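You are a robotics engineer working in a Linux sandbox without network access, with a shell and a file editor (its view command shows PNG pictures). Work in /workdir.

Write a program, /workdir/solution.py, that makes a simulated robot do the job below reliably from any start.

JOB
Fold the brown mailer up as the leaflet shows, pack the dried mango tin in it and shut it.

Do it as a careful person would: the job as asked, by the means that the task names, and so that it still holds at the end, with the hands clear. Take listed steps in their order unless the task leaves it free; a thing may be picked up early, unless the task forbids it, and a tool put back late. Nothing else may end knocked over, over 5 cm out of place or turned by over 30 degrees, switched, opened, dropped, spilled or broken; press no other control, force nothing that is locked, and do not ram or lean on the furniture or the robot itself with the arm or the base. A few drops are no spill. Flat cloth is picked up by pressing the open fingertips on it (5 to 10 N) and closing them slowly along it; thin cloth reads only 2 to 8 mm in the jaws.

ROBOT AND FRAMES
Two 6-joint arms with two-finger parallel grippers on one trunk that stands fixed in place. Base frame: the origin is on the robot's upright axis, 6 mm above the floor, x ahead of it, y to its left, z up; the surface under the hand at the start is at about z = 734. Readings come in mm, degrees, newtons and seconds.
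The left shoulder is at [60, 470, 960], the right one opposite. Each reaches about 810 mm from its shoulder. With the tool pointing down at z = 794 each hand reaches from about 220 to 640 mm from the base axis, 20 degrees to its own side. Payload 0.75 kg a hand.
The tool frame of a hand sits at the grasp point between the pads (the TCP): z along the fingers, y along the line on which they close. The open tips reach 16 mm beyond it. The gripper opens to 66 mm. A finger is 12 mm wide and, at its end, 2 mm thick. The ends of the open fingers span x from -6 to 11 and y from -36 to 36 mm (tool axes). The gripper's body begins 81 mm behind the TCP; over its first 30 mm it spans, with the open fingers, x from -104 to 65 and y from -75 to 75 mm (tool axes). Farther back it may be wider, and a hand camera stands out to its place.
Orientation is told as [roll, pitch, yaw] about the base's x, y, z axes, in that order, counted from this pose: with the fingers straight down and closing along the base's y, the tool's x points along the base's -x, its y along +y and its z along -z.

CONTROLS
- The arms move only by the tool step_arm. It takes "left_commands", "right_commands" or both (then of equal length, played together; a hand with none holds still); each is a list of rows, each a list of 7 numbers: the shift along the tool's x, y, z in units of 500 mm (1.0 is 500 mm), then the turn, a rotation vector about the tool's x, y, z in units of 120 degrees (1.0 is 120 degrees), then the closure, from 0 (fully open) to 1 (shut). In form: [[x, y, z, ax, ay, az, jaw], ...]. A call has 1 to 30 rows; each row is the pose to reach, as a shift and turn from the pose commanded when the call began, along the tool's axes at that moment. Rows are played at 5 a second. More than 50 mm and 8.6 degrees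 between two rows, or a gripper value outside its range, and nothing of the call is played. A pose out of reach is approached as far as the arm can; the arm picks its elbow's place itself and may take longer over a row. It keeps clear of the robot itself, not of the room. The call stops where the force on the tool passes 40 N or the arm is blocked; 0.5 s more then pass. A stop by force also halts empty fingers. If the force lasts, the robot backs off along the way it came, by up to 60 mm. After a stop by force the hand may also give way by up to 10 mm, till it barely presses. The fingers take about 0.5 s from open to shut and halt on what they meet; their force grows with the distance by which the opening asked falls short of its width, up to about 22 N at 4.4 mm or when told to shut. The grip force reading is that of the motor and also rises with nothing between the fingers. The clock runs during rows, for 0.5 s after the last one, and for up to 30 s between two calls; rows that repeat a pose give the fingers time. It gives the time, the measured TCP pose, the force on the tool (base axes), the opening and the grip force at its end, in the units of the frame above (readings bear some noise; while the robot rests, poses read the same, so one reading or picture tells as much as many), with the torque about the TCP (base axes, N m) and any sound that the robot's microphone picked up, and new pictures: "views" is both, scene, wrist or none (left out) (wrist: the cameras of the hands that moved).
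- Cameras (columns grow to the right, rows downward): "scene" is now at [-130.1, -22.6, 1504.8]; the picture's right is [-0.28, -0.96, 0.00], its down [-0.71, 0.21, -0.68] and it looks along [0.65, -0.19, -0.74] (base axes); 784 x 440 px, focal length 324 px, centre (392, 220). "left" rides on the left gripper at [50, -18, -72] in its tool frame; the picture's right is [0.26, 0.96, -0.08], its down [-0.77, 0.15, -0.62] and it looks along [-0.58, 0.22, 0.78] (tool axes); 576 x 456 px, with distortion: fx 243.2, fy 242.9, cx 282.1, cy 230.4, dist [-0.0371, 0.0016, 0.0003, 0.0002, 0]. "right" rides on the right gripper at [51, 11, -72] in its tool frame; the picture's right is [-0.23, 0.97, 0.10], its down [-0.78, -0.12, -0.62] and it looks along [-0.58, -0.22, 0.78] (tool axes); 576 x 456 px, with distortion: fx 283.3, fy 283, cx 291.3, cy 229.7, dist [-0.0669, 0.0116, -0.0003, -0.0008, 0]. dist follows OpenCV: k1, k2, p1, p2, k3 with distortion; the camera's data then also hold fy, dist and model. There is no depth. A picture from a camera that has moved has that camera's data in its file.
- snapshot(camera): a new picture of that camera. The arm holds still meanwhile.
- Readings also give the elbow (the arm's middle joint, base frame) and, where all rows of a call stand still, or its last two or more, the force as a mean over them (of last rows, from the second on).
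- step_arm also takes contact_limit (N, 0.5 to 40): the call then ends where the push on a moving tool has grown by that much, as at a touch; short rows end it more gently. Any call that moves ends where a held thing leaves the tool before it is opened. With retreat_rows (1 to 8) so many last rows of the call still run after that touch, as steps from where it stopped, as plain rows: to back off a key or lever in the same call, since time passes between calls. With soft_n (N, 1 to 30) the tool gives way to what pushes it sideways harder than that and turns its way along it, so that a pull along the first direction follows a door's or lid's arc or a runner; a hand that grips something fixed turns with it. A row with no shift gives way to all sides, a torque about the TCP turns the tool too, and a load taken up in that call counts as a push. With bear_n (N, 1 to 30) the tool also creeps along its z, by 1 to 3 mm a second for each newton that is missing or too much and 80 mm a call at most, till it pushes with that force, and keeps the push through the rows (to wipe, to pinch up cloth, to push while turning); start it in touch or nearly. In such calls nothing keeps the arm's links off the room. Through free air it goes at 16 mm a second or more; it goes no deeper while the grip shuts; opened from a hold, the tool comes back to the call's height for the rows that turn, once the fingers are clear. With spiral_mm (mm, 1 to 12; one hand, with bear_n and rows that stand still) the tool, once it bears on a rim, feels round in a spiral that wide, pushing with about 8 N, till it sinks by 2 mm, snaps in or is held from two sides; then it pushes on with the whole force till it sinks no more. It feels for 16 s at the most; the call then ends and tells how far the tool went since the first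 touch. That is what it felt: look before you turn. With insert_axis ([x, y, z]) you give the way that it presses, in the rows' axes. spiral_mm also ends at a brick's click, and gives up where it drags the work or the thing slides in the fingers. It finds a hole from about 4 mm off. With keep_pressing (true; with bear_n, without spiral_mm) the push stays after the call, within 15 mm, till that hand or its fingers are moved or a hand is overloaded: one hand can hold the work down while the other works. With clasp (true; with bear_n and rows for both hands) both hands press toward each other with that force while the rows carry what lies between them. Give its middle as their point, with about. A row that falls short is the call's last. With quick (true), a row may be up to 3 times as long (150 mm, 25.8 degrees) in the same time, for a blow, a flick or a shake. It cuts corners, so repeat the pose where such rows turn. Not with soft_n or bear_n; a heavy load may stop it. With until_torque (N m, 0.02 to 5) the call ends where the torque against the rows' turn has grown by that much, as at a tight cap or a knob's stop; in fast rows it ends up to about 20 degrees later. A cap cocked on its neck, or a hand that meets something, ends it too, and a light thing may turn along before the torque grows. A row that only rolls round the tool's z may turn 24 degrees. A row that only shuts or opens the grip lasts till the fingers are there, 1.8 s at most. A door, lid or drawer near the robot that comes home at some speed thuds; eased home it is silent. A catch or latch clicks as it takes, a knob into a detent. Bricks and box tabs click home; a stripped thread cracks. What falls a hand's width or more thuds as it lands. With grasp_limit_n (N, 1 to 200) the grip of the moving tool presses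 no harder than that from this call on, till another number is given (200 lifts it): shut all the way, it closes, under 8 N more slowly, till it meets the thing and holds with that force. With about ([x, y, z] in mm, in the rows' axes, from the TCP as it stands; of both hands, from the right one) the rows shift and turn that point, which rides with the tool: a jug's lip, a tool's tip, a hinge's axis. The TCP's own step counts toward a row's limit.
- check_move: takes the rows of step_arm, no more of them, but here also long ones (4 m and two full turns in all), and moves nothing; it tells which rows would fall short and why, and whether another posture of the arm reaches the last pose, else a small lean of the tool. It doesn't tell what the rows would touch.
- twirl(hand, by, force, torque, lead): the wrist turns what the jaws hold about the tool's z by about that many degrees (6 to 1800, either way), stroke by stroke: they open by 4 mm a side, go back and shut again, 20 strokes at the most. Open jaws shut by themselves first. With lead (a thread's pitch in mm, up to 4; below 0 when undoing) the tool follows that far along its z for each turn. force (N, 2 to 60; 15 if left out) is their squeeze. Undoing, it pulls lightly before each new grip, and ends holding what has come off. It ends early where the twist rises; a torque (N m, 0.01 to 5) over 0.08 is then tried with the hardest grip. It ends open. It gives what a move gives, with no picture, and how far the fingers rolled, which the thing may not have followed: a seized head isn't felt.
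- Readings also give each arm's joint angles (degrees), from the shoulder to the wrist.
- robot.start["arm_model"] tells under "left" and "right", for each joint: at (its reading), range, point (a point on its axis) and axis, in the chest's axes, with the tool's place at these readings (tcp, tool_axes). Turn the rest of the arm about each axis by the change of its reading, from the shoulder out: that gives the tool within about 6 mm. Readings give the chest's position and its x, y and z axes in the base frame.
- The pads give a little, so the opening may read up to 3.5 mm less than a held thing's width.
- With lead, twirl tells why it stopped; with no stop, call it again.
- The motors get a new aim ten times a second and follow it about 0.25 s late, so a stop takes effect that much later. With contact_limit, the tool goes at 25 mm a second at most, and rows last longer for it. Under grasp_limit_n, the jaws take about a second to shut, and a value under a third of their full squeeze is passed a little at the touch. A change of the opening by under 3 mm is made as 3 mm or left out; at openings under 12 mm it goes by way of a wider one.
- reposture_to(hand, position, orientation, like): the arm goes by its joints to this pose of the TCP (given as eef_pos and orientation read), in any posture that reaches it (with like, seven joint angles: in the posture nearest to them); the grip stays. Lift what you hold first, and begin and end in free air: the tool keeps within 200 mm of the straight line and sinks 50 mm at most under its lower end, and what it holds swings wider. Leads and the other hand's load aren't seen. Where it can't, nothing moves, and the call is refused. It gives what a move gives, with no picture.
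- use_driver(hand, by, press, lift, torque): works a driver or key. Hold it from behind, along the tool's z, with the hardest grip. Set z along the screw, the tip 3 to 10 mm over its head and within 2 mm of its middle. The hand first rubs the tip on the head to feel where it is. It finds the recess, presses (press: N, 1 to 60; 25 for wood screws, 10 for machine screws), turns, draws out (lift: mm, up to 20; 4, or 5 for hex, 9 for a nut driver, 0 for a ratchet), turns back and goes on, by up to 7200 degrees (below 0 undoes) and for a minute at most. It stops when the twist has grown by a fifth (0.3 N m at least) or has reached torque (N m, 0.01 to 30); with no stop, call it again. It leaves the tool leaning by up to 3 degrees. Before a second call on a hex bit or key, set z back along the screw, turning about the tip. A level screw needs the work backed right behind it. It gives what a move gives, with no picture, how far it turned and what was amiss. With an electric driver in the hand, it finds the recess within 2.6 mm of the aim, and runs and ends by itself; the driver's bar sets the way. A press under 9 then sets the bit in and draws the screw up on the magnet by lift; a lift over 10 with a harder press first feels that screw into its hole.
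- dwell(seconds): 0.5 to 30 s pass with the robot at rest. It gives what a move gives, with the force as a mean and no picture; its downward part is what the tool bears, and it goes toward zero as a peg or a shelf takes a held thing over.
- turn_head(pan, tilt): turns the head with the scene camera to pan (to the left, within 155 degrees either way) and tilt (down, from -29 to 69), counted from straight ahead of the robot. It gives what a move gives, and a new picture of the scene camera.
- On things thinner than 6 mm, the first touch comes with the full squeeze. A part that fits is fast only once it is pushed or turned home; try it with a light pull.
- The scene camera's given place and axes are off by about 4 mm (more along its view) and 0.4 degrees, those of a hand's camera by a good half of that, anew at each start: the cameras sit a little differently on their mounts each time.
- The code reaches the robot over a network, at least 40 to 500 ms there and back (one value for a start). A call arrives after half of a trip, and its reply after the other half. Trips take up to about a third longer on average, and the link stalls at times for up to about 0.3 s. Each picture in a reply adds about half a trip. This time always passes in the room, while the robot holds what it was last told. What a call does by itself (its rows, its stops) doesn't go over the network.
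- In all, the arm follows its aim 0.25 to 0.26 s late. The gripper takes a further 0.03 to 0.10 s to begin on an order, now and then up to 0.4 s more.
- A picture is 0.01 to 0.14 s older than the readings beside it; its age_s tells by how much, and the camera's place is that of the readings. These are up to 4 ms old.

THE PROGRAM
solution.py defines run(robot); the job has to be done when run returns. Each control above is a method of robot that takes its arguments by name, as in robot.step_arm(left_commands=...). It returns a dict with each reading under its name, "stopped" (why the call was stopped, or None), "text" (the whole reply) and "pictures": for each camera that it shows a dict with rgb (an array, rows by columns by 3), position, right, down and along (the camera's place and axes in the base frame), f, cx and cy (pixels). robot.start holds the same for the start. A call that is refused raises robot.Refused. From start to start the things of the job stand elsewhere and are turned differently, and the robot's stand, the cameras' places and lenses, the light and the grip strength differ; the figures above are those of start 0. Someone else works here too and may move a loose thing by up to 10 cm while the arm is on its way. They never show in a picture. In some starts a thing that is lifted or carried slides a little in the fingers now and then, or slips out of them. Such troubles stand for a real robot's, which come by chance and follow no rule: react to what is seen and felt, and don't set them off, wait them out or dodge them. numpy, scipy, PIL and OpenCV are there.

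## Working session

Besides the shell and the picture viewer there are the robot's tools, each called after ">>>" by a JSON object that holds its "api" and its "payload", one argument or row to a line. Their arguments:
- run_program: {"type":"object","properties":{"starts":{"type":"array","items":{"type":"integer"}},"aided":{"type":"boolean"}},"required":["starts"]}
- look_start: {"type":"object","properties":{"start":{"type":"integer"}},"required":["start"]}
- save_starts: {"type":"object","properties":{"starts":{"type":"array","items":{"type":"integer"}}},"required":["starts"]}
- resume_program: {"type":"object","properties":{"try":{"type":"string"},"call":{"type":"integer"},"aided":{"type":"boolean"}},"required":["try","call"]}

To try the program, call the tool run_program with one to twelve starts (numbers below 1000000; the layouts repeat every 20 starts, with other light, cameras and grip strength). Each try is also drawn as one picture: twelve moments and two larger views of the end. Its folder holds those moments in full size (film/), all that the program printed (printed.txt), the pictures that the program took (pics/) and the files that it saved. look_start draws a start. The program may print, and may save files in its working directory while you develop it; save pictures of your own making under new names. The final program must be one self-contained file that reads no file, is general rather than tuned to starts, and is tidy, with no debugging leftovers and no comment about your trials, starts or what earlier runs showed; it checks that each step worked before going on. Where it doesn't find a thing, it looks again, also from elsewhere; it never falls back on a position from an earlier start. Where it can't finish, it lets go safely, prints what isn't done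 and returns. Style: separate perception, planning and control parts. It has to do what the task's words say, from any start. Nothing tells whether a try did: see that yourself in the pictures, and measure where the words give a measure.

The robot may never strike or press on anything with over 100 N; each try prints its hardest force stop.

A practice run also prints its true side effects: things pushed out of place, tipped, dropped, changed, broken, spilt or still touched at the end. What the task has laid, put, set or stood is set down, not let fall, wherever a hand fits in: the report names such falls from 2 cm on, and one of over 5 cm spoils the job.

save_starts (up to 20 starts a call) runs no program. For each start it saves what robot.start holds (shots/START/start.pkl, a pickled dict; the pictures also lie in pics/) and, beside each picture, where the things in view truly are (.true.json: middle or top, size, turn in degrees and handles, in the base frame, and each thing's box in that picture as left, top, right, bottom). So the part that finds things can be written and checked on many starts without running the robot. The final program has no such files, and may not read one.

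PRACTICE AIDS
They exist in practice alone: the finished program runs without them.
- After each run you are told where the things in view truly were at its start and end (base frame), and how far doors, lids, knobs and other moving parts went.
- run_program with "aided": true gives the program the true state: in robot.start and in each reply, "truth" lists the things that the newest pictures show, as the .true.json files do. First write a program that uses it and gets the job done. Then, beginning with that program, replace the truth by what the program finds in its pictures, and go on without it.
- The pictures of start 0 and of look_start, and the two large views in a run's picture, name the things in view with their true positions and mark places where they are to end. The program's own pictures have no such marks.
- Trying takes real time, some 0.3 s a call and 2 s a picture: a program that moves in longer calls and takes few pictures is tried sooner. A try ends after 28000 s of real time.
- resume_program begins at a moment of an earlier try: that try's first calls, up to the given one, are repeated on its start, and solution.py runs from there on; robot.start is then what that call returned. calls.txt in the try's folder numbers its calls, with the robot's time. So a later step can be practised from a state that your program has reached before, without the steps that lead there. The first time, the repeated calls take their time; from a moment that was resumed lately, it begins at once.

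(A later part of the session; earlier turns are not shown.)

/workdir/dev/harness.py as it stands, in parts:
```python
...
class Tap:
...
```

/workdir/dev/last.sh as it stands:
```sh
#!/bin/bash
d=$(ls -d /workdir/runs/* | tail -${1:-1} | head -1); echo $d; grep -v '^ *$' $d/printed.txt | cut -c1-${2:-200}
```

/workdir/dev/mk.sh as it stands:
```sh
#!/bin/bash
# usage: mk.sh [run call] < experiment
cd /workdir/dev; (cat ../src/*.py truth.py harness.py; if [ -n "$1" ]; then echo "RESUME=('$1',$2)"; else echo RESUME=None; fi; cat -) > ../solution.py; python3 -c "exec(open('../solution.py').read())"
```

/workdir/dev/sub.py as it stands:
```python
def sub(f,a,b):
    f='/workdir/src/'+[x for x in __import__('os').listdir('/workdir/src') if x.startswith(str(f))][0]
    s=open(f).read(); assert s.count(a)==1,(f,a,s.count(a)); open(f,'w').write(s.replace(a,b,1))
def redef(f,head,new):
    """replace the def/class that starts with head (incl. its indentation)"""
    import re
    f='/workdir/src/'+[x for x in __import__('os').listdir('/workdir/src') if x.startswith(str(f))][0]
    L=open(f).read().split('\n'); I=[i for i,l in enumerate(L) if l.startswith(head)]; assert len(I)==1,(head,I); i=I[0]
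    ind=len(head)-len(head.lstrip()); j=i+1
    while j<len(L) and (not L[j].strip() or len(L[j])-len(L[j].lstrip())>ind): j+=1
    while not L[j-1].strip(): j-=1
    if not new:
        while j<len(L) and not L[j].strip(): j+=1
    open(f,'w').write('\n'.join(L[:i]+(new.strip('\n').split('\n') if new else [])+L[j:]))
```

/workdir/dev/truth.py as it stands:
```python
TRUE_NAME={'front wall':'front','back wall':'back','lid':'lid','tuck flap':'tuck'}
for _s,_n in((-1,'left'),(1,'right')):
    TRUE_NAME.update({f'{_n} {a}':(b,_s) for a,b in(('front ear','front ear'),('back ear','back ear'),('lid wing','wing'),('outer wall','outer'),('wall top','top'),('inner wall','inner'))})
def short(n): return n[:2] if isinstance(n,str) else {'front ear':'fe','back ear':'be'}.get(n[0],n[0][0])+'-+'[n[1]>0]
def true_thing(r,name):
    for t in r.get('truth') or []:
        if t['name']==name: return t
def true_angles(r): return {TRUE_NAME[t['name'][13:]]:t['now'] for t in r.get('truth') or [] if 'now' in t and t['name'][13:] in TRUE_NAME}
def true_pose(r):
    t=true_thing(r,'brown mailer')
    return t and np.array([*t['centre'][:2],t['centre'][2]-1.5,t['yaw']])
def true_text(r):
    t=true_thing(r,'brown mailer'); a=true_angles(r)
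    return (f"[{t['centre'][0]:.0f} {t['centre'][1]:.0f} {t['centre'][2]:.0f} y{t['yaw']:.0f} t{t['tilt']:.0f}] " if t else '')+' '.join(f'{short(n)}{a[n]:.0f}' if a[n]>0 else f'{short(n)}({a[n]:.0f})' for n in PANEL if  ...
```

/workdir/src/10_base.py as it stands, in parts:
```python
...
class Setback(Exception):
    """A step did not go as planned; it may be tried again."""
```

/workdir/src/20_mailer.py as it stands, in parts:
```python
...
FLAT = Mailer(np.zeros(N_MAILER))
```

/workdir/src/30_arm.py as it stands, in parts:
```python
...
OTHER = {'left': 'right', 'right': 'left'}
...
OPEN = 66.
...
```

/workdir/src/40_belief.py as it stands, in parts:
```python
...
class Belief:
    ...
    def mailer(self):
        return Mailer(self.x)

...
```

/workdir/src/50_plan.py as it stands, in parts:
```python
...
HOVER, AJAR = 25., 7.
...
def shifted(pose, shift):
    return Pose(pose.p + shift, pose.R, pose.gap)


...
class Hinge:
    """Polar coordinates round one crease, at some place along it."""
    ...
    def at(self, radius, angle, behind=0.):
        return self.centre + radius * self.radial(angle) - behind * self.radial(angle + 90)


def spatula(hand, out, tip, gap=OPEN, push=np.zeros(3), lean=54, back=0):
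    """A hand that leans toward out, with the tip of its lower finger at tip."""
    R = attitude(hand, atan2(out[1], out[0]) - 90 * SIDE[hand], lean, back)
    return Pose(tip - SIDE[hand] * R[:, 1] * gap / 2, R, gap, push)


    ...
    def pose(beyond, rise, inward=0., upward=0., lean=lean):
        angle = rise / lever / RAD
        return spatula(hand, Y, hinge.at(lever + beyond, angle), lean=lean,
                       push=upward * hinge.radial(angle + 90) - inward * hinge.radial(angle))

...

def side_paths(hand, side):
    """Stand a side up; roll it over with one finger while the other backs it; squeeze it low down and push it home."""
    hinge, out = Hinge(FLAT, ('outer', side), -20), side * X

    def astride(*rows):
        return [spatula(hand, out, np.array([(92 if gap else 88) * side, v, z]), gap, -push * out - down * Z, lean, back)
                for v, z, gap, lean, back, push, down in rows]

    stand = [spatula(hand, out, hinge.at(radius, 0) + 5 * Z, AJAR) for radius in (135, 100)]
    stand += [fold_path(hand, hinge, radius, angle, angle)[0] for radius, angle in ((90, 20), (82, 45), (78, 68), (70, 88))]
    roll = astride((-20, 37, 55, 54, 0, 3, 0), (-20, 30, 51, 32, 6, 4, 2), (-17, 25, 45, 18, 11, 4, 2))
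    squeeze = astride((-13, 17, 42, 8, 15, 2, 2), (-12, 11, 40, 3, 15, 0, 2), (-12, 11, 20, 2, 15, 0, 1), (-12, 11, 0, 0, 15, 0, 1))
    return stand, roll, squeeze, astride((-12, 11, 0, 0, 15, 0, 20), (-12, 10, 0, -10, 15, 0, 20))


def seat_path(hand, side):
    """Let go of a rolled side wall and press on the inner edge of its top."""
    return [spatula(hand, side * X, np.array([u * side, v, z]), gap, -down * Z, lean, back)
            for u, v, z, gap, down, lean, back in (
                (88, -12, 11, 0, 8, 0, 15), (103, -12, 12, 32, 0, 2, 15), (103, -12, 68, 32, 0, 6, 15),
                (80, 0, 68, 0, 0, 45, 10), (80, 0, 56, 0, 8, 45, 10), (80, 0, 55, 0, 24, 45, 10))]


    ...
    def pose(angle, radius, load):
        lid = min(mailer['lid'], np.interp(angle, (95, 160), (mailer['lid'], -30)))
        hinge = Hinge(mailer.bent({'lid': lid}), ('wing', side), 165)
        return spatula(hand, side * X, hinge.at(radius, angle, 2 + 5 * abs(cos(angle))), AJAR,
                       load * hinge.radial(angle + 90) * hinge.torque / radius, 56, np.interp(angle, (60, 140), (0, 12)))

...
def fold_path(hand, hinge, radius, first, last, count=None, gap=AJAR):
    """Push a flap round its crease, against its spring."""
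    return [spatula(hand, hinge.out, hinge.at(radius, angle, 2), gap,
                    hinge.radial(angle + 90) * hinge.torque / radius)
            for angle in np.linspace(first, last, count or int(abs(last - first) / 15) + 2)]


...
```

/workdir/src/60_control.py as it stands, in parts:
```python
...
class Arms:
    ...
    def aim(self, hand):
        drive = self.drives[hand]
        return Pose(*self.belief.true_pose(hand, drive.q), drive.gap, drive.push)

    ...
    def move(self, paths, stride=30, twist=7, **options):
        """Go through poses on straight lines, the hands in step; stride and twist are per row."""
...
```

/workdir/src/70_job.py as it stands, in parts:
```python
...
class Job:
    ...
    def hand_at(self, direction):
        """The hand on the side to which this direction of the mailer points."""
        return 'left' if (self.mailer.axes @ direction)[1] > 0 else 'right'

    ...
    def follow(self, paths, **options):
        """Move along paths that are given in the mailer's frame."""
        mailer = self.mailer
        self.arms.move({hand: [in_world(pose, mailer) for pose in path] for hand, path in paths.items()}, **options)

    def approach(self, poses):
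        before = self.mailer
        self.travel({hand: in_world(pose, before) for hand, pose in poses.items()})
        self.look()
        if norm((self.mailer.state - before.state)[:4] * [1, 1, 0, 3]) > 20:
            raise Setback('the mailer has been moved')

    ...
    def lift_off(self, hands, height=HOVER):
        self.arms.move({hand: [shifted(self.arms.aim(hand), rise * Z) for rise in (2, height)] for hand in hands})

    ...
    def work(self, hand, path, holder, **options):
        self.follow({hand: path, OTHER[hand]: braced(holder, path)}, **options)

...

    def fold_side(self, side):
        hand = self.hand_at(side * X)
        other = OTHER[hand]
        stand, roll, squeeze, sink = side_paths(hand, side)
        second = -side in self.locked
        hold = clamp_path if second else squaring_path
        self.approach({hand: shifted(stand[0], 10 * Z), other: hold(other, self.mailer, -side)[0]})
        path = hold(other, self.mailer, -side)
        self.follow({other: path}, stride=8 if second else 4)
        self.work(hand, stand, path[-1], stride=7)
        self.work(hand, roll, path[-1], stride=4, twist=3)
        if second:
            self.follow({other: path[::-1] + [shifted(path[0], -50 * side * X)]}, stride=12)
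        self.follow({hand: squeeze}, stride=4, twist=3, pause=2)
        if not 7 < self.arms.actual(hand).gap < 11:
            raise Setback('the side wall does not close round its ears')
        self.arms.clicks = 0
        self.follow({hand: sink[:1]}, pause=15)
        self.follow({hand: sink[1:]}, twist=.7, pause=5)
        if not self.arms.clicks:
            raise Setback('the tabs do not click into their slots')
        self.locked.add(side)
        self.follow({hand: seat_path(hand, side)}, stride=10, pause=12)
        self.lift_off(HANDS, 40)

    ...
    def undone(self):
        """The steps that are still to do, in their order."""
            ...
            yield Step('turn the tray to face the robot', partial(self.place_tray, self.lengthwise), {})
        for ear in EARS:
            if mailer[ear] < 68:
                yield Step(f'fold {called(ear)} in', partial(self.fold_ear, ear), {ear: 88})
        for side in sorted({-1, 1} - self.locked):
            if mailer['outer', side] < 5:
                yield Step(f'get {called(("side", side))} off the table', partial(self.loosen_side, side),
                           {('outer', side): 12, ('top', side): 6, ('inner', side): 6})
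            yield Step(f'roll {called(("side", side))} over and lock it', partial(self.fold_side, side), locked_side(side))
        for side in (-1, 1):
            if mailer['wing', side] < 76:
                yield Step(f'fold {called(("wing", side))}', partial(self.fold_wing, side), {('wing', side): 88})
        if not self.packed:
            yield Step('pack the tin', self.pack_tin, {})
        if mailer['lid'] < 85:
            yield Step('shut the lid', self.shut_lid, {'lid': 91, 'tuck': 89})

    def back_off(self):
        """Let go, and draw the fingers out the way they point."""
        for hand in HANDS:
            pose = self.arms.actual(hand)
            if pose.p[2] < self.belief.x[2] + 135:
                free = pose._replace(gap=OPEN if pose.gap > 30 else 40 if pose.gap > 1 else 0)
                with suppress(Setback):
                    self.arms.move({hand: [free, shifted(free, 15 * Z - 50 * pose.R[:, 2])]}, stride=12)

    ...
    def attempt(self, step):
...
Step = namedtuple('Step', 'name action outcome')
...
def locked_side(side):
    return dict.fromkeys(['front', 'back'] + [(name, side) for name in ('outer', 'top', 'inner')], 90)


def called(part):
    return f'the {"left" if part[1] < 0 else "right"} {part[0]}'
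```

>>> {"api": "resume_program", "payload": {
  "try": "071_start1",
  "call": 149,
  "aided": true
}}

```text
start 1: the program ran to its end; ended at 506 s after 8 calls; force stops 0; side effects: mailer is still touched; mailer left side is still touched; mailer left inner is still touched; picture: runs/073_start1/film.png
truly, at the start (base frame, mm): brown mailer middle [432.0, 305.0, 738.0], turned 150.0 degrees; dried mango tin middle [296.0, -53.0, 754.0], turned -97.0 degrees; brown mailer inside top [430.0, 302.0, 740.0], turned 150.0 degrees; brown mailer right front ear middle [375.0, 432.0, 738.0], turned to -0.0 degrees (shut 90.0, open 0.0); brown mailer right wall top middle [304.0, 378.0, 738.0], turned to -0.0 degrees (shut 90.0, open 0.0); brown mailer right inner wall middle [278.0, 393.0, 738.0], turned to -0.0 degrees (shut 90.0, open 0.0); brown mailer right outer wall middle [330.0, 363.0, 738.0], turned to -0.0 degrees (shut 90.0, open 0.0); brown mailer front wall middle [473.0, 377.0, 738.0], turned to 0.0 degrees (shut 90.0, open 0.0); brown mailer right back ear middle [294.0, 290.0, 738.0], turned to 0.0 degrees (shut 90.0, open 0.0); brown mailer tuck flap middle [312.0, 95.0, 738.0], turned to -0.0 degrees (shut 90.0, open 0.0); brown mailer back wall middle [391.0, 233.0, 738.0], turned to -0.0 degrees (shut 90.0, open 0.0); brown mailer lid middle [351.0, 162.0, 738.0], turned to -0.0 degrees (shut 90.0, open 0.0); brown mailer left lid wing middle [436.0, 112.0, 738.0], turned to 0.0 degrees (shut 90.0, open 0.0); brown mailer right lid wing middle [264.0, 210.0, 738.0], turned to 0.0 degrees (shut 90.0, open 0.0); brown mailer left front ear middle [570.0, 321.0, 738.0], turned to -0.0 degrees (shut 90.0, open 0.0);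 brown mailer left outer wall middle [534.0, 247.0, 738.0], turned to -0.0 degrees (shut 90.0, open 0.0)
truly, at the end (base frame, mm): brown mailer middle [373.0, 6.0, 738.0], turned -93.0 degrees; dried mango tin middle [505.0, -278.0, 754.0], turned -162.0 degrees; brown mailer inside top [377.0, 6.0, 740.0], turned -93.0 degrees; brown mailer left outer wall middle [378.0, 97.0, 765.0], turned to 90.1 degrees (shut 90.0, open 0.0); brown mailer left inner wall middle [378.0, 90.0, 767.0], turned to 107.0 degrees (shut 90.0, open 0.0); brown mailer left wall top middle [378.0, 93.0, 792.0], turned to 73.2 degrees (shut 90.0, open 0.0); brown mailer left back ear middle [413.0, 92.0, 766.0], turned to 89.6 degrees (shut 90.0, open 0.0); brown mailer right front ear middle [335.0, -80.0, 765.0], turned to 88.9 degrees (shut 90.0, open 0.0); brown mailer right back ear middle [404.0, -88.0, 766.0], turned to 77.7 degrees (shut 90.0, open 0.0); brown mailer right lid wing middle [453.0, -97.0, 842.0], turned to 0.1 degrees (shut 90.0, open 0.0); brown mailer front wall middle [315.0, 9.0, 764.0], turned to 86.5 degrees (shut 90.0, open 0.0); brown mailer right outer wall middle [367.0, -111.0, 738.0], turned to 0.1 degrees (shut 90.0, open 0.0); brown mailer right wall top middle [365.0, -141.0, 738.0], turned to -0.0 degrees (shut 90.0, open 0.0); brown mailer back wall middle [433.0, 3.0, 765.0], turned to 82.9 degrees (shut 90.0, open 0.0); brown mailer right inner wall middle [363.0, -170.0, 738.0], turned to -0.0 degrees (shut 90.0, open 0.0); brown mailer lid middle [458.0, 1.0, 841.0], turned to -16.5 degrees (shut 90.0, open 0.0)
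truly, parts that move: brown mailer right front ear turns from 90 (shut) to 0 (open) degrees: -0 at the start, -0 to 89.1 on the way, 88.9 at the end; brown mailer right wall top turns from 90 (shut) to 0 (open) degrees: -0 at the start, -0 to -0 on the way, -0 at the end; brown mailer right inner wall turns from 90 (shut) to 0 (open) degrees: -0 at the start, -0 to -0 on the way, -0 at the end; brown mailer right outer wall turns from 90 (shut) to 0 (open) degrees: -0 at the start, -0 to 1 on the way, 0.1 at the end; brown mailer front wall turns from 90 (shut) to 0 (open) degrees: 0 at the start, 0 to 91.6 on the way, 86.5 at the end; brown mailer right back ear turns from 90 (shut) to 0 (open) degrees: 0 at the start, 0 to 77.7 on the way, 77.7 at the end; brown mailer tuck flap turns from 90 (shut) to 0 (open) degrees: -0 at the start, -0 to -0 on the way, -0 at the end; brown mailer back wall turns from 90 (shut) to 0 (open) degrees: -0 at the start, -0 to 86.6 on the way, 82.9 at the end
```

```bash
cd /workdir && dev/last.sh 1 220
```

```text
/workdir/runs/073_start1
#150 493s l(-91,-17,17)e(1,-4,-5)w43 F(-4,-3,3) | [369 0 738 y-92 t0] fr92 ba87 be-90 o-90 t-71 i-68 fe+89 be+78
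#151 495s r(90,14,82)e(1,0,0)w27 F(-1,0,-4) | [369 0 738 y-92 t0] fr87 ba85 li(-17) be-89 o-86 t-73 i-67 fe+89 be+78
#152 497s l(-95,-12,14)e(-5,0,-7)w28 F(-5,-1,2) | [372 4 738 y-94 t0] fr87 ba85 li(-17) be-89 o-88 t-76 i-81 fe+89 be+78
#153 499s l(-93,-13,13)e(-2,-1,-6)w18 F(5,4,-4) | [372 3 738 y-93 t0] fr87 ba84 li(-17) be-89 o-89 t-79 i-90 fe+89 be+78
#154 501s l(-96,-12,13)e(-4,0,-6)w9 F(-2,-2,2) | [373 6 738 y-93 t0] fr86 ba83 be-90 o-90 t-70 i-110 fe+89 be+78
#155 503s l(-96,-11,10)e(-3,1,-5)w9 F(3,2,12) | [373 5 738 y-93 t0] fr86 ba83 li(-17) be-90 o-90 t-70 i-110 fe+89 be+78
#156 505s l(-96,-12,4)e(-4,0,-8)w9 F(4,2,15) | [373 6 738 y-93 t0] fr86 ba83 li(-16) be-90 o-90 t-73 i-107 fe+89 be+78
#157 506s l(-96,-12,4)e(-4,0,-5)w9 F(1,0,26) | [373 6 738 y-93 t0] fr86 ba83 li(-16) be-90 o-90 t-73 i-107 fe+89 be+78
```

```bash
cd /workdir && dev/mk.sh 071_start1 149 <<'E'
def main(j):
    hand='left'; side=-1; out=side*X
    def astride(*rows):
        return [spatula(hand, out, np.array([(92 if gap else 88) * side, v, z]), gap, -push * out - down * Z, lean, back)
                for v, z, gap, lean, back, push, down in rows]
    stand, roll, squeeze, sink = side_paths(hand, side)
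    Tap.verbose=2
    j.follow({hand: squeeze}, stride=4, twist=3, pause=2)
    j.lift_off(['right'],40)
    j.follow({hand: sink[:1]}, pause=5)
    for p in seat_path(hand,side): j.follow({hand:[p]},stride=10)
    j.follow({hand:[p]},stride=10,pause=10)
E
```

```text
(no output)
```

>>> {"api": "resume_program", "payload": {
  "try": "071_start1",
  "call": 149,
  "aided": true
}}

```text
start 1: the program ran to its end; ended at 517 s after 10 calls; force stops 0; side effects: mailer right back ear is still touched; mailer left side is still touched; mailer left inner is still touched; picture: runs/074_start1/film.png
truly, at the start (base frame, mm): brown mailer middle [432.0, 305.0, 738.0], turned 150.0 degrees; dried mango tin middle [296.0, -53.0, 754.0], turned -97.0 degrees; brown mailer inside top [430.0, 302.0, 740.0], turned 150.0 degrees; brown mailer right front ear middle [375.0, 432.0, 738.0], turned to -0.0 degrees (shut 90.0, open 0.0); brown mailer right wall top middle [304.0, 378.0, 738.0], turned to -0.0 degrees (shut 90.0, open 0.0); brown mailer right inner wall middle [278.0, 393.0, 738.0], turned to -0.0 degrees (shut 90.0, open 0.0); brown mailer right outer wall middle [330.0, 363.0, 738.0], turned to -0.0 degrees (shut 90.0, open 0.0); brown mailer front wall middle [473.0, 377.0, 738.0], turned to 0.0 degrees (shut 90.0, open 0.0); brown mailer right back ear middle [294.0, 290.0, 738.0], turned to 0.0 degrees (shut 90.0, open 0.0); brown mailer tuck flap middle [312.0, 95.0, 738.0], turned to -0.0 degrees (shut 90.0, open 0.0); brown mailer back wall middle [391.0, 233.0, 738.0], turned to -0.0 degrees (shut 90.0, open 0.0); brown mailer lid middle [351.0, 162.0, 738.0], turned to -0.0 degrees (shut 90.0, open 0.0); brown mailer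 left lid wing middle [436.0, 112.0, 738.0], turned to 0.0 degrees (shut 90.0, open 0.0); brown mailer right lid wing middle [264.0, 210.0, 738.0], turned to 0.0 degrees (shut 90.0, open 0.0); brown mailer left front ear middle [570.0, 321.0, 738.0], turned to -0.0 degrees (shut 90.0, open 0.0); brown mailer left outer wall middle [534.0, 247.0, 738.0], turned to -0.0 degrees (shut 90.0, open 0.0)
truly, at the end (base frame, mm): brown mailer middle [365.0, 7.0, 759.0], turned -99.0 degrees; dried mango tin middle [505.0, -278.0, 754.0], turned -162.0 degrees; brown mailer inside top [369.0, 7.0, 761.0], turned -99.0 degrees; brown mailer left outer wall middle [380.0, 101.0, 764.0], turned to 88.8 degrees (shut 90.0, open 0.0); brown mailer left inner wall middle [378.0, 89.0, 772.0], turned to 105.9 degrees (shut 90.0, open 0.0); brown mailer left wall top middle [381.0, 105.0, 792.0], turned to 56.9 degrees (shut 90.0, open 0.0); brown mailer right back ear middle [389.0, -89.0, 810.0], turned to 57.7 degrees (shut 90.0, open 0.0); brown mailer left back ear middle [414.0, 92.0, 766.0], turned to 89.3 degrees (shut 90.0, open 0.0); brown mailer right front ear middle [318.0, -66.0, 807.0], turned to 87.7 degrees (shut 90.0, open 0.0); brown mailer right outer wall middle [347.0, -106.0, 787.0], turned to 0.1 degrees (shut 90.0, open 0.0); brown mailer right wall top middle [343.0, -134.0, 794.0], turned to 0.1 degrees (shut 90.0, open 0.0); brown mailer right lid wing middle [439.0, -78.0, 883.0], turned to 0.1 degrees (shut 90.0, open 0.0); brown mailer right inner wall middle [338.0, -163.0, 800.0], turned to 0.0 degrees (shut 90.0, open 0.0); brown mailer front wall middle [307.0, 22.0, 785.0], turned to 82.6 degrees (shut 90.0, open 0.0); brown mailer back wall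 middle [425.0, 4.0, 785.0], turned to 82.7 degrees (shut 90.0, open 0.0); brown mailer left lid wing middle [469.0, 112.0, 837.0], turned to 0.1 degrees (shut 90.0, open 0.0)
truly, parts that move: brown mailer right front ear turns from 90 (shut) to 0 (open) degrees: -0 at the start, -0 to 89 on the way, 87.7 at the end; brown mailer right wall top turns from 90 (shut) to 0 (open) degrees: -0 at the start, -0 to 0.1 on the way, 0.1 at the end; brown mailer right inner wall turns from 90 (shut) to 0 (open) degrees: -0 at the start, -0 to -0 on the way, 0 at the end; brown mailer right outer wall turns from 90 (shut) to 0 (open) degrees: -0 at the start, -0 to 1 on the way, 0.1 at the end; brown mailer front wall turns from 90 (shut) to 0 (open) degrees: 0 at the start, 0 to 91.6 on the way, 82.6 at the end; brown mailer right back ear turns from 90 (shut) to 0 (open) degrees: 0 at the start, 0 to 77.7 on the way, 57.7 at the end; brown mailer tuck flap turns from 90 (shut) to 0 (open) degrees: -0 at the start, -0 to -0 on the way, -0 at the end; brown mailer back wall turns from 90 (shut) to 0 (open) degrees: -0 at the start, -0 to 86.8 on the way, 82.7 at the end
```

```bash
cd /workdir && dev/last.sh 1 220
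```

```text
/workdir/runs/074_start1
#150 494s l(-91,-13,7)e(1,-1,-4)w8 F(0,-1,2) | [370 1 739 y-93 t0] fr92 ba87 be-90 o-90 t-70 i-110 fe+89 be+77
#151 497s r(91,13,83)e(2,0,1)w27 F(1,0,-4) | [371 4 738 y-93 t0] fr92 ba87 li(-17) be-90 o-90 t-70 i-110 fe+88 be+76
#152 500s l(-95,-11,6)e(-3,1,-5)w8 F(6,4,19) | [371 5 738 y-93 t0] fr92 ba87 li(-17) be-90 o-90 t-70 i-110 fe+88 be+76
#153 502s l(-95,-11,6)e(-3,1,-5)w8 F(2,1,-2) | [371 5 738 y-93 t0] fr92 ba87 li(-17) be-90 o-90 t-70 i-110 fe+88 be+76
#154 503s l(-106,-12,8)e(-3,0,-4)w32 F(6,3,-5) | [369 15 741 y-95 t2] fr87 ba82 be-89 o-88 t-58 i-96 fe+88 be+76
#155 506s l(-105,-12,65)e(-2,0,-3)w32 F(6,4,-3) | [363 16 777 y-97 t19] fr82 ba82 be-89 o-88 t-56 i-98 fe+88 be+76
#156 509s l(-102,2,45)e(-11,2,-13)w29 F(1,1,0) | [359 9 779 y-104 t27] fr82 ba82 li(-17) be-89 o-88 t-57 i-96 fe+88 be+69
#157 511s l(-97,-4,33)e(-7,-5,-14)w26 F(-1,-1,4) | [360 5 771 y-101 t19] fr82 ba82 be-89 o-88 t-56 i-102 fe+88 be+70
#158 513s l(-101,-14,17)e(-12,-15,-31)w22 F(2,1,7) | [365 7 759 y-99 t13] fr82 ba82 be-89 o-89 t-56 i-106 fe+88 be+58
#159 517s l(-101,-14,17)e(-12,-15,-31)w22 F(2,1,6) | [365 7 759 y-99 t13] fr83 ba83 be-89 o-89 t-57 i-106 fe+88 be+58
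```

```bash
cd /workdir && cat > dev/pre_side.py <<'E'
hand='left'; side=-1; out=side*X
def astride(*rows):
    return [spatula(hand, out, np.array([(92 if gap else 88) * side, v, z]), gap, -push * out - down * Z, lean, back)
            for v, z, gap, lean, back, push, down in rows]
E
(cat dev/pre_side.py; cat <<'E'
def main(j):
    Tap.verbose=2
    j.follow({hand:astride((-13, 22, 42, 8, 15, 2, 2),(-12, 20, 30, 3, 15, 0, 2),(-12, 19, 20, 2, 15, 0, 1))},stride=4,twist=3)
    j.lift_off(['right'],40)
    j.follow({hand:astride((-12, 19, 0, 0, 15, 0, 1))},stride=4,twist=3,grasp_limit_n=5,pause=8)
    j.follow({hand:astride((-12, 17, 0, 0, 15, 0, 6))},stride=2,pause=5)
    j.follow({hand:astride((-12, 13, 0, 0, 15, 0, 8))},stride=2,pause=5)
    j.follow({hand:astride((-12, 13, 0, 0, 15, 0, 8))},stride=2,pause=5,grasp_limit_n=200)
    for lean in (-4,-8,-12,-16,-20,-10,0,10):
        j.follow({hand:astride((-12, 11, 0, lean, 15, 0, 20))},stride=2,twist=1,pause=2)
E
) | dev/mk.sh 071_start1 149
```

```text
(no output)
```

>>> {"api": "resume_program", "payload": {
  "try": "071_start1",
  "call": 149,
  "aided": true
}}

```text
start 1: the program ran to its end; ended at 530 s after 14 calls; force stops 0; side effects: mailer is still touched; mailer left side is still touched; mailer left inner is still touched; picture: runs/075_start1/film.png
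truly, at the start (base frame, mm): brown mailer middle [432.0, 305.0, 738.0], turned 150.0 degrees; dried mango tin middle [296.0, -53.0, 754.0], turned -97.0 degrees; brown mailer inside top [430.0, 302.0, 740.0], turned 150.0 degrees; brown mailer right front ear middle [375.0, 432.0, 738.0], turned to -0.0 degrees (shut 90.0, open 0.0); brown mailer right wall top middle [304.0, 378.0, 738.0], turned to -0.0 degrees (shut 90.0, open 0.0); brown mailer right inner wall middle [278.0, 393.0, 738.0], turned to -0.0 degrees (shut 90.0, open 0.0); brown mailer right outer wall middle [330.0, 363.0, 738.0], turned to -0.0 degrees (shut 90.0, open 0.0); brown mailer front wall middle [473.0, 377.0, 738.0], turned to 0.0 degrees (shut 90.0, open 0.0); brown mailer right back ear middle [294.0, 290.0, 738.0], turned to 0.0 degrees (shut 90.0, open 0.0); brown mailer tuck flap middle [312.0, 95.0, 738.0], turned to -0.0 degrees (shut 90.0, open 0.0); brown mailer back wall middle [391.0, 233.0, 738.0], turned to -0.0 degrees (shut 90.0, open 0.0); brown mailer lid middle [351.0, 162.0, 738.0], turned to -0.0 degrees (shut 90.0, open 0.0); brown mailer left lid wing middle [436.0, 112.0, 738.0], turned to 0.0 degrees (shut 90.0, open 0.0); brown mailer right lid wing middle [264.0, 210.0, 738.0], turned to 0.0 degrees (shut 90.0, open 0.0); brown mailer left front ear middle [570.0, 321.0, 738.0], turned to -0.0 degrees (shut 90.0, open 0.0); brown mailer left outer wall middle [534.0, 247.0, 738.0], turned to -0.0 degrees (shut 90.0, open 0.0)
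truly, at the end (base frame, mm): brown mailer middle [370.0, 8.0, 750.0], turned -93.0 degrees; dried mango tin middle [505.0, -278.0, 754.0], turned -162.0 degrees; brown mailer inside top [374.0, 8.0, 752.0], turned -93.0 degrees; brown mailer left outer wall middle [375.0, 102.0, 765.0], turned to 90.1 degrees (shut 90.0, open 0.0); brown mailer left inner wall middle [374.0, 96.0, 768.0], turned to 113.0 degrees (shut 90.0, open 0.0); brown mailer left wall top middle [375.0, 102.0, 793.0], turned to 67.0 degrees (shut 90.0, open 0.0); brown mailer left back ear middle [410.0, 97.0, 767.0], turned to 89.6 degrees (shut 90.0, open 0.0); brown mailer right front ear middle [332.0, -74.0, 788.0], turned to 88.5 degrees (shut 90.0, open 0.0); brown mailer right back ear middle [401.0, -82.0, 790.0], turned to 76.6 degrees (shut 90.0, open 0.0); brown mailer right outer wall middle [363.0, -108.0, 766.0], turned to 0.4 degrees (shut 90.0, open 0.0); brown mailer right wall top middle [362.0, -138.0, 770.0], turned to 0.0 degrees (shut 90.0, open 0.0); brown mailer right lid wing middle [451.0, -81.0, 866.0], turned to 0.1 degrees (shut 90.0, open 0.0); brown mailer front wall middle [312.0, 15.0, 776.0], turned to 87.2 degrees (shut 90.0, open 0.0); brown mailer right inner wall middle [360.0, -167.0, 774.0], turned to -0.0 degrees (shut 90.0, open 0.0); brown mailer back wall middle [430.0, 8.0, 776.0], turned to 82.6 degrees (shut 90.0, open 0.0); brown mailer left lid wing middle [462.0, 115.0, 840.0], turned to 0.1 degrees (shut 90.0, open 0.0)
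truly, parts that move: brown mailer right front ear turns from 90 (shut) to 0 (open) degrees: -0 at the start, -0 to 89.6 on the way, 88.5 at the end; brown mailer right wall top turns from 90 (shut) to 0 (open) degrees: -0 at the start, -0 to -0 on the way, 0 at the end; brown mailer right inner wall turns from 90 (shut) to 0 (open) degrees: -0 at the start, -0 to -0 on the way, -0 at the end; brown mailer right outer wall turns from 90 (shut) to 0 (open) degrees: -0 at the start, -0 to 1 on the way, 0.4 at the end; brown mailer front wall turns from 90 (shut) to 0 (open) degrees: 0 at the start, 0 to 91.6 on the way, 87.2 at the end; brown mailer right back ear turns from 90 (shut) to 0 (open) degrees: 0 at the start, 0 to 77.8 on the way, 76.6 at the end; brown mailer tuck flap turns from 90 (shut) to 0 (open) degrees: -0 at the start, -0 to -0 on the way, -0 at the end; brown mailer back wall turns from 90 (shut) to 0 (open) degrees: -0 at the start, -0 to 86.7 on the way, 82.6 at the end
```

```bash
cd /workdir && dev/last.sh 1 220
```

```text
/workdir/runs/075_start1
#150 494s l(-94,-16,15)e(-1,-4,-4)w20 F(3,1,-2) | [369 0 738 y-92 t0] fr92 ba87 be-89 o-89 t-76 i-94 fe+90 be+78
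#151 496s r(91,12,84)e(1,-2,1)w27 F(0,0,-4) | [369 6 738 y-93 t0] fr87 ba83 be-89 o-89 t-73 i-93 fe+88 be+77
#152 499s l(-98,-11,15)e(-4,1,-5)w13 F(-6,-4,3) | [371 7 738 y-94 t0] fr87 ba83 be-90 o-90 t-71 i-104 fe+88 be+77
#153 502s l(-98,-11,11)e(-3,1,-6)w13 F(4,2,8) | [371 7 738 y-94 t0] fr87 ba83 be-90 o-90 t-71 i-104 fe+88 be+77
#154 504s l(-100,-14,4)e(-6,-2,-9)w11 F(-1,0,6) | [370 9 738 y-94 t0] fr87 ba83 li(-17) be-90 o-90 t-70 i-109 fe+88 be+77
#155 507s l(-99,-13,4)e(-7,-1,-9)w8 F(-1,-2,13) | [370 9 738 y-94 t0] fr87 ba83 li(-17) be-90 o-90 t-69 i-111 fe+88 be+77
#156 509s l(-99,-14,5)e(-7,-2,-7)w9 F(-7,-6,22) | [370 9 738 y-94 t0] fr87 ba83 li(-17) be-90 o-90 t-69 i-111 fe+88 be+77
#157 511s l(-100,-13,6)e(-7,-1,-6)w11 F(-8,-6,24) | [371 7 738 y-93 t0] fr87 ba83 li(-17) be-90 o-90 t-69 i-111 fe+88 be+77
#158 514s l(-101,-12,7)e(-7,0,-6)w14 F(-11,-8,23) | [372 6 738 y-93 t0] fr87 ba83 li(-17) be-90 o-90 t-69 i-111 fe+88 be+77
#159 516s l(-104,-12,7)e(-7,0,-6)w18 F(-13,-7,24) | [373 5 738 y-93 t0] fr87 ba83 li(-17) be-90 o-91 t-68 i-111 fe+88 be+77
#160 518s l(-104,-10,10)e(-6,2,-5)w21 F(-12,-8,25) | [374 2 738 y-93 t0] fr87 ba83 li(-17) be-90 o-91 t-68 i-112 fe+88 be+77
#161 522s l(-96,-12,6)e(-2,0,-6)w12 F(5,3,6) | [373 3 738 y-92 t0] fr87 ba83 li(-17) be-90 o-90 t-67 i-113 fe+88 be+77
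#162 526s l(-96,-14,4)e(-3,-2,-7)w8 F(7,5,8) | [371 6 738 y-93 t0] fr87 ba83 li(-17) be-90 o-90 t-67 i-113 fe+88 be+77
#163 530s l(-97,-14,4)e(-5,-2,-6)w8 F(6,4,8) | [370 8 750 y-93 t8] fr87 ba83 be-90 o-90 t-67 i-113 fe+88 be+77
```

```bash
cd /workdir && (cat dev/pre_side.py; cat <<'E'
def main(j):
    Tap.verbose=2
    j.follow({hand:astride((-13, 26, 42, 8, 15, 2, 2),(-12, 25, 30, 3, 15, 0, 2),(-12, 24, 20, 2, 15, 0, 1))},stride=4,twist=3)
    h=j.arms.aim('right'); j.arms.move({'right':[h._replace(push=-2*Z)]})
    j.follow({hand:astride((-12, 24, 0, 0, 15, 0, 1))},stride=4,twist=3,grasp_limit_n=10,pause=5)
    j.follow({hand:astride((-12, 20, 0, 0, 15, 0, 10))},stride=2)
    j.follow({hand:astride((-12, 16, 0, 0, 15, 0, 13))},stride=2)
    j.follow({hand:astride((-12, 13, 0, 0, 15, 0, 10))},stride=2,grasp_limit_n=7,pause=3)
    for p in seat_path(hand,side)[1:]: j.follow({hand:[p]},stride=10,grasp_limit_n=200)
    j.follow({hand:[p]},stride=10,pause=10)
E
) | dev/mk.sh 071_start1 149
```

```text
(no output)
```

>>> {"api": "resume_program", "payload": {
  "try": "071_start1",
  "call": 149,
  "aided": true
}}

```text
start 1: the program ran to its end; ended at 518 s after 12 calls; force stops 0; side effects: mailer left roll is still touched; picture: runs/076_start1/film.png
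truly, at the start (base frame, mm): brown mailer middle [432.0, 305.0, 738.0], turned 150.0 degrees; dried mango tin middle [296.0, -53.0, 754.0], turned -97.0 degrees; brown mailer inside top [430.0, 302.0, 740.0], turned 150.0 degrees; brown mailer right front ear middle [375.0, 432.0, 738.0], turned to -0.0 degrees (shut 90.0, open 0.0); brown mailer right wall top middle [304.0, 378.0, 738.0], turned to -0.0 degrees (shut 90.0, open 0.0); brown mailer right inner wall middle [278.0, 393.0, 738.0], turned to -0.0 degrees (shut 90.0, open 0.0); brown mailer right outer wall middle [330.0, 363.0, 738.0], turned to -0.0 degrees (shut 90.0, open 0.0); brown mailer front wall middle [473.0, 377.0, 738.0], turned to 0.0 degrees (shut 90.0, open 0.0); brown mailer right back ear middle [294.0, 290.0, 738.0], turned to 0.0 degrees (shut 90.0, open 0.0); brown mailer tuck flap middle [312.0, 95.0, 738.0], turned to -0.0 degrees (shut 90.0, open 0.0); brown mailer back wall middle [391.0, 233.0, 738.0], turned to -0.0 degrees (shut 90.0, open 0.0); brown mailer lid middle [351.0, 162.0, 738.0], turned to -0.0 degrees (shut 90.0, open 0.0); brown mailer left lid wing middle [436.0, 112.0, 738.0], turned to 0.0 degrees (shut 90.0, open 0.0); brown mailer right lid wing middle [264.0, 210.0, 738.0], turned to 0.0 degrees (shut 90.0, open 0.0); brown mailer left front ear middle [570.0, 321.0, 738.0], turned to -0.0 degrees (shut 90.0, open 0.0); brown mailer left outer wall middle [534.0, 247.0, 738.0], turned to -0.0 degrees (shut 90.0, open 0.0)
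truly, at the end (base frame, mm): brown mailer middle [374.0, 5.0, 738.0], turned -94.0 degrees; dried mango tin middle [505.0, -278.0, 754.0], turned -162.0 degrees; brown mailer inside top [378.0, 5.0, 740.0], turned -94.0 degrees; brown mailer left wall top middle [380.0, 92.0, 791.0], turned to 94.5 degrees (shut 90.0, open 0.0); brown mailer left outer wall middle [380.0, 95.0, 765.0], turned to 90.2 degrees (shut 90.0, open 0.0); brown mailer left inner wall middle [380.0, 89.0, 765.0], turned to 86.0 degrees (shut 90.0, open 0.0); brown mailer right front ear middle [336.0, -81.0, 764.0], turned to 87.1 degrees (shut 90.0, open 0.0); brown mailer right back ear middle [402.0, -91.0, 764.0], turned to 74.8 degrees (shut 90.0, open 0.0); brown mailer left back ear middle [412.0, 90.0, 764.0], turned to 89.7 degrees (shut 90.0, open 0.0); brown mailer right outer wall middle [367.0, -112.0, 739.0], turned to 0.6 degrees (shut 90.0, open 0.0); brown mailer right wall top middle [365.0, -142.0, 739.0], turned to -0.0 degrees (shut 90.0, open 0.0); brown mailer right lid wing middle [445.0, -98.0, 844.0], turned to 0.1 degrees (shut 90.0, open 0.0); brown mailer left lid wing middle [457.0, 99.0, 844.0], turned to 0.1 degrees (shut 90.0, open 0.0); brown mailer right inner wall middle [363.0, -171.0, 739.0], turned to -0.0 degrees (shut 90.0, open 0.0); brown mailer front wall middle [317.0, 9.0, 765.0], turned to 88.0 degrees (shut 90.0, open 0.0); brown mailer back wall middle [432.0, 1.0, 765.0], turned to 87.8 degrees (shut 90.0, open 0.0)
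truly, parts that move: brown mailer right front ear turns from 90 (shut) to 0 (open) degrees: -0 at the start, -0 to 89 on the way, 87.1 at the end; brown mailer right wall top turns from 90 (shut) to 0 (open) degrees: -0 at the start, -0 to -0 on the way, -0 at the end; brown mailer right inner wall turns from 90 (shut) to 0 (open) degrees: -0 at the start, -0 to -0 on the way, -0 at the end; brown mailer right outer wall turns from 90 (shut) to 0 (open) degrees: -0 at the start, -0 to 1.7 on the way, 0.6 at the end; brown mailer front wall turns from 90 (shut) to 0 (open) degrees: 0 at the start, 0 to 91.6 on the way, 88 at the end; brown mailer right back ear turns from 90 (shut) to 0 (open) degrees: 0 at the start, 0 to 77.7 on the way, 74.8 at the end; brown mailer tuck flap turns from 90 (shut) to 0 (open) degrees: -0 at the start, -0 to -0 on the way, -0 at the end; brown mailer back wall turns from 90 (shut) to 0 (open) degrees: -0 at the start, -0 to 87.8 on the way, 87.8 at the end
```

```bash
cd /workdir && dev/last.sh 1 220
```

```text
/workdir/runs/076_start1
#150 493s l(-94,-17,20)e(-1,-5,-5)w21 F(3,0,-1) | [369 1 738 y-92 t0] fr91 ba87 be-89 o-89 t-86 i-79 fe+88 be+77
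#151 496s r(89,14,44)e(0,0,2)w27 F(-5,3,-3) | [371 6 738 y-93 t0] fr91 ba84 be-89 o-89 t-86 i-79 fe+86 be+75
#152 498s l(-100,-11,20)e(-3,1,-4)w18 F(-5,-3,2) | [373 9 738 y-94 t0] fr91 ba83 be-89 o-89 t-82 i-85 fe+86 be+75
#153 500s l(-99,-11,16)e(-2,1,-4)w18 F(2,1,13) | [373 8 738 y-94 t0] fr87 ba83 be-89 o-89 t-80 i-88 fe+86 be+75
#154 502s l(-99,-12,7)e(-5,0,-9)w12 F(2,0,13) | [373 9 738 y-94 t0] fr87 ba83 be-90 o-90 t-70 i-106 fe+86 be+75
#155 504s l(-100,-13,4)e(-7,-1,-9)w9 F(-5,-4,10) | [373 9 738 y-93 t0] fr87 ba83 be-90 o-90 t-72 i-108 fe+86 be+75
#156 506s l(-107,-12,8)e(-4,0,-4)w32 F(4,3,-4) | [374 5 738 y-93 t0] fr87 ba83 be-90 o-90 t-73 i-106 fe+87 be+75
#157 508s l(-105,-12,65)e(-2,0,-3)w32 F(5,4,-3) | [374 5 738 y-93 t0] fr87 ba83 be-90 o-90 t-73 i-106 fe+87 be+75
#158 511s l(-84,1,63)e(-4,1,-5)w0 F(0,0,2) | [374 5 738 y-93 t0] fr87 ba83 be-90 o-90 t-73 i-106 fe+87 be+75
   ! 159 heard: click, click
#159 512s l(-82,1,57)e(-2,1,1)w0 F(-4,-6,20) | [374 5 738 y-94 t0] fr87 ba83 be-91 o-90 t-80 i-99 fe+87 be+75
#160 515s l(-82,1,55)e(-2,1,0)w0 F(-1,-2,33) | [374 5 738 y-94 t0] fr88 ba88 be-90 o-90 t-94 i-86 fe+87 be+75
#161 518s l(-82,1,55)e(-2,1,0)w0 F(-1,-3,32) | [374 5 738 y-94 t0] fr88 ba88 be-90 o-90 t-94 i-86 fe+87 be+75
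```

```bash
cd /workdir && python3 - <<'E'
exec(open('/workdir/dev/sub.py').read())
redef(50,'def side_paths','''
def side_paths(hand, side):
    """Stand a side up; roll it over with one finger while the other backs it, and squeeze it; stroke it down; let go."""
    hinge, out = Hinge(FLAT, ('outer', side), -20), side * X

    def astride(*rows):
        return [spatula(hand, out, np.array([u * side, v, z]), gap, -push * out - down * Z, lean, back)
                for u, v, z, gap, lean, back, push, down in rows]

    stand = [spatula(hand, out, hinge.at(radius, 0) + 5 * Z, AJAR) for radius in (135, 100)]
    stand += [fold_path(hand, hinge, radius, angle, angle)[0] for radius, angle in ((90, 20), (82, 45), (78, 68), (70, 88))]
    roll = astride((92, -20, 37, 55, 54, 0, 3, 0), (92, -20, 30, 51, 32, 6, 4, 2), (92, -17, 27, 45, 18, 11, 4, 2),
                   (92, -13, 25, 40, 8, 15, 2, 2), (92, -12, 19, 26, 3, 15, 0, 2), (92, -12, 17, 20, 2, 15, 0, 1),
                   (88, -12, 17, 0, 0, 15, 0, 1))
    stroke = astride((88, -12, 15, 0, 0, 15, 0, 10), (88, -12, 7, 0, 0, 15, 0, 16))
    return stand, roll, stroke, astride((100, -12, 9, 24, 0, 15, 0, 0), (112, -12, 11, OPEN, 0, 15, 0, 0), (112, -12, 95, OPEN, 4, 15, 0, 0))
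''')
redef(50,'def seat_path','''
def seat_path(hand, side):
    """Press on the inner edge of a rolled side wall's top."""
    return [spatula(hand, side * X, np.array([80 * side, 0, z]), 0, -down * Z, 45, 10) for z, down in ((80, 0), (56, 8), (55, 24))]
''')
redef(70,'    def fold_side','''
    def roll_side(self, side):
        hand = self.hand_at(side * X)
        other = OTHER[hand]
        stand, roll, stroke, leave = side_paths(hand, side)
        hold = clamp_path if -side in self.locked else squaring_path
        self.approach({hand: shifted(stand[0], 10 * Z), other: hold(other, self.mailer, -side)[0]})
        path = hold(other, self.mailer, -side)
        self.arms.clicks = 0
        self.follow({other: path}, stride=5)
        self.work(hand, stand, path[-1], stride=7)
        self.work(hand, roll, path[-1], stride=4, twist=3, pause=2)
        self.follow({other: [shifted(path[-1], 0)._replace(gap=30), shifted(path[-1], 50 * Z - 30 * side * X)._replace(gap=30)]}, stride=12)
        self.follow({hand: stroke}, stride=1.5, grasp_limit_n=10)
        self.follow({hand: stroke[-1:]}, pause=3, grasp_limit_n=6)
        self.follow({hand: leave}, stride=10, grasp_limit_n=200)

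    def seat_side(self, side):
        hand = self.hand_at(side * X)
        path = seat_path(hand, side)
        self.approach({hand: path[0]})
        self.follow({hand: path}, stride=6, pause=6)
        self.lift_off([hand])
        if not self.arms.clicks:
            raise Setback('the tabs do not click into their slots')
        self.locked.add(side)
''')
sub(70,'''            yield Step(f'roll {called(("side", side))} over and lock it', partial(self.fold_side, side), locked_side(side))
''','''            if mailer['outer', side] < 80:
                yield Step(f'roll {called(("side", side))} over', partial(self.roll_side, side), locked_side(side))
            yield Step(f'press {called(("side", side))} home', partial(self.seat_side, side), {})
''')
sub(70,"gap=OPEN if pose.gap > 30 else 40 if pose.gap > 1 else 0","gap=OPEN if pose.gap > 1 else 0")
E
grep -n "grasp_limit" src/*.py | head
dev/mk.sh 071_start1 144 <<'E'
def main(j):
    Tap.verbose=2
    for k in range(5):
        s=next(j.undone()); Tap.verbose=2*('table' not in s.name); j.attempt(s)
E
```

```text
src/70_job.py:231:        self.follow({hand: stroke}, stride=1.5, grasp_limit_n=10)
src/70_job.py:232:        self.follow({hand: stroke[-1:]}, pause=3, grasp_limit_n=6)
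src/70_job.py:233:        self.follow({hand: leave}, stride=10, grasp_limit_n=200)
```

```bash
cd /workdir && python3 - <<'E'
exec(open('/workdir/dev/sub.py').read())
sub(70,"50 * pose.R[:, 2])]}, stride=12)","50 * pose.R[:, 2])]}, stride=12, grasp_limit_n=200)")
E
dev/mk.sh 071_start1 144 <<'E'
def main(j):
    for k in range(5):
        s=next(j.undone()); Tap.verbose=2*('table' not in s.name); j.attempt(s)
E
```

```text
(no output)
```

>>> {"api": "resume_program", "payload": {
  "try": "071_start1",
  "call": 144,
  "aided": true
}}

```text
start 1: the program ran to its end; ended at 700 s after 52 calls; force stops 2, the hardest at 41 N; side effects: none; picture: runs/077_start1/film.png
truly, at the start (base frame, mm): brown mailer middle [432.0, 305.0, 738.0], turned 150.0 degrees; dried mango tin middle [296.0, -53.0, 754.0], turned -97.0 degrees; brown mailer inside top [430.0, 302.0, 740.0], turned 150.0 degrees; brown mailer right front ear middle [375.0, 432.0, 738.0], turned to -0.0 degrees (shut 90.0, open 0.0); brown mailer right wall top middle [304.0, 378.0, 738.0], turned to -0.0 degrees (shut 90.0, open 0.0); brown mailer right inner wall middle [278.0, 393.0, 738.0], turned to -0.0 degrees (shut 90.0, open 0.0); brown mailer right outer wall middle [330.0, 363.0, 738.0], turned to -0.0 degrees (shut 90.0, open 0.0); brown mailer front wall middle [473.0, 377.0, 738.0], turned to 0.0 degrees (shut 90.0, open 0.0); brown mailer right back ear middle [294.0, 290.0, 738.0], turned to 0.0 degrees (shut 90.0, open 0.0); brown mailer tuck flap middle [312.0, 95.0, 738.0], turned to -0.0 degrees (shut 90.0, open 0.0); brown mailer back wall middle [391.0, 233.0, 738.0], turned to -0.0 degrees (shut 90.0, open 0.0); brown mailer lid middle [351.0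, 162.0, 738.0], turned to -0.0 degrees (shut 90.0, open 0.0); brown mailer left lid wing middle [436.0, 112.0, 738.0], turned to 0.0 degrees (shut 90.0, open 0.0); brown mailer right lid wing middle [264.0, 210.0, 738.0], turned to 0.0 degrees (shut 90.0, open 0.0); brown mailer left front ear middle [570.0, 321.0, 738.0], turned to -0.0 degrees (shut 90.0, open 0.0); brown mailer left outer wall middle [534.0, 247.0, 738.0], turned to -0.0 degrees (shut 90.0, open 0.0)
truly, at the end (base frame, mm): brown mailer middle [352.0, 68.0, 738.0], turned -101.0 degrees; dried mango tin middle [505.0, -278.0, 754.0], turned -162.0 degrees; brown mailer inside top [356.0, 68.0, 740.0], turned -101.0 degrees; brown mailer left inner wall middle [371.0, 168.0, 797.0], turned to 66.5 degrees (shut 90.0, open 0.0); brown mailer left wall top middle [375.0, 191.0, 782.0], turned to 37.5 degrees (shut 90.0, open 0.0); brown mailer left front ear middle [336.0, 161.0, 765.0], turned to 89.0 degrees (shut 90.0, open 0.0); brown mailer left outer wall middle [372.0, 175.0, 759.0], turned to 50.0 degrees (shut 90.0, open 0.0); brown mailer left lid wing middle [483.0, 145.0, 829.0], turned to 0.1 degrees (shut 90.0, open 0.0); brown mailer left back ear middle [411.0, 143.0, 771.0], turned to 98.2 degrees (shut 90.0, open 0.0); brown mailer right lid wing middle [447.0, -50.0, 829.0], turned to -0.8 degrees (shut 90.0, open 0.0); brown mailer front wall middle [295.0, 79.0, 764.0], turned to 87.3 degrees (shut 90.0, open 0.0); brown mailer right inner wall middle [320.0, -105.0, 739.0], turned to 0.0 degrees (shut 90.0, open 0.0); brown mailer lid middle [464.0, 48.0, 828.0], turned to -17.6 degrees (shut 90.0, open 0.0); brown mailer tuck flap middle [494.0, 42.0, 892.0], turned to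 53.9 degrees (shut 90.0, open 0.0); brown mailer right wall top middle [325.0, -77.0, 739.0], turned to 0.1 degrees (shut 90.0, open 0.0); brown mailer right back ear middle [379.0, -36.0, 770.0], turned to 64.4 degrees (shut 90.0, open 0.0)
truly, parts that move: brown mailer right front ear turns from 90 (shut) to 0 (open) degrees: -0 at the start, -27 to 172 on the way, 87.5 at the end; brown mailer right wall top turns from 90 (shut) to 0 (open) degrees: -0 at the start, -0 to 0.2 on the way, 0.1 at the end; brown mailer right inner wall turns from 90 (shut) to 0 (open) degrees: -0 at the start, -0 to -0 on the way, 0 at the end; brown mailer right outer wall turns from 90 (shut) to 0 (open) degrees: -0 at the start, -0 to 1.6 on the way, 0.4 at the end; brown mailer front wall turns from 90 (shut) to 0 (open) degrees: 0 at the start, 0 to 148.6 on the way, 87.3 at the end; brown mailer right back ear turns from 90 (shut) to 0 (open) degrees: 0 at the start, -19.6 to 160.4 on the way, 64.4 at the end; brown mailer tuck flap turns from 90 (shut) to 0 (open) degrees: -0 at the start, -0.1 to 127.1 on the way, 53.9 at the end; brown mailer back wall turns from 90 (shut) to 0 (open) degrees: -0 at the start, -0 to 145.6 on the way, 66.6 at the end
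```

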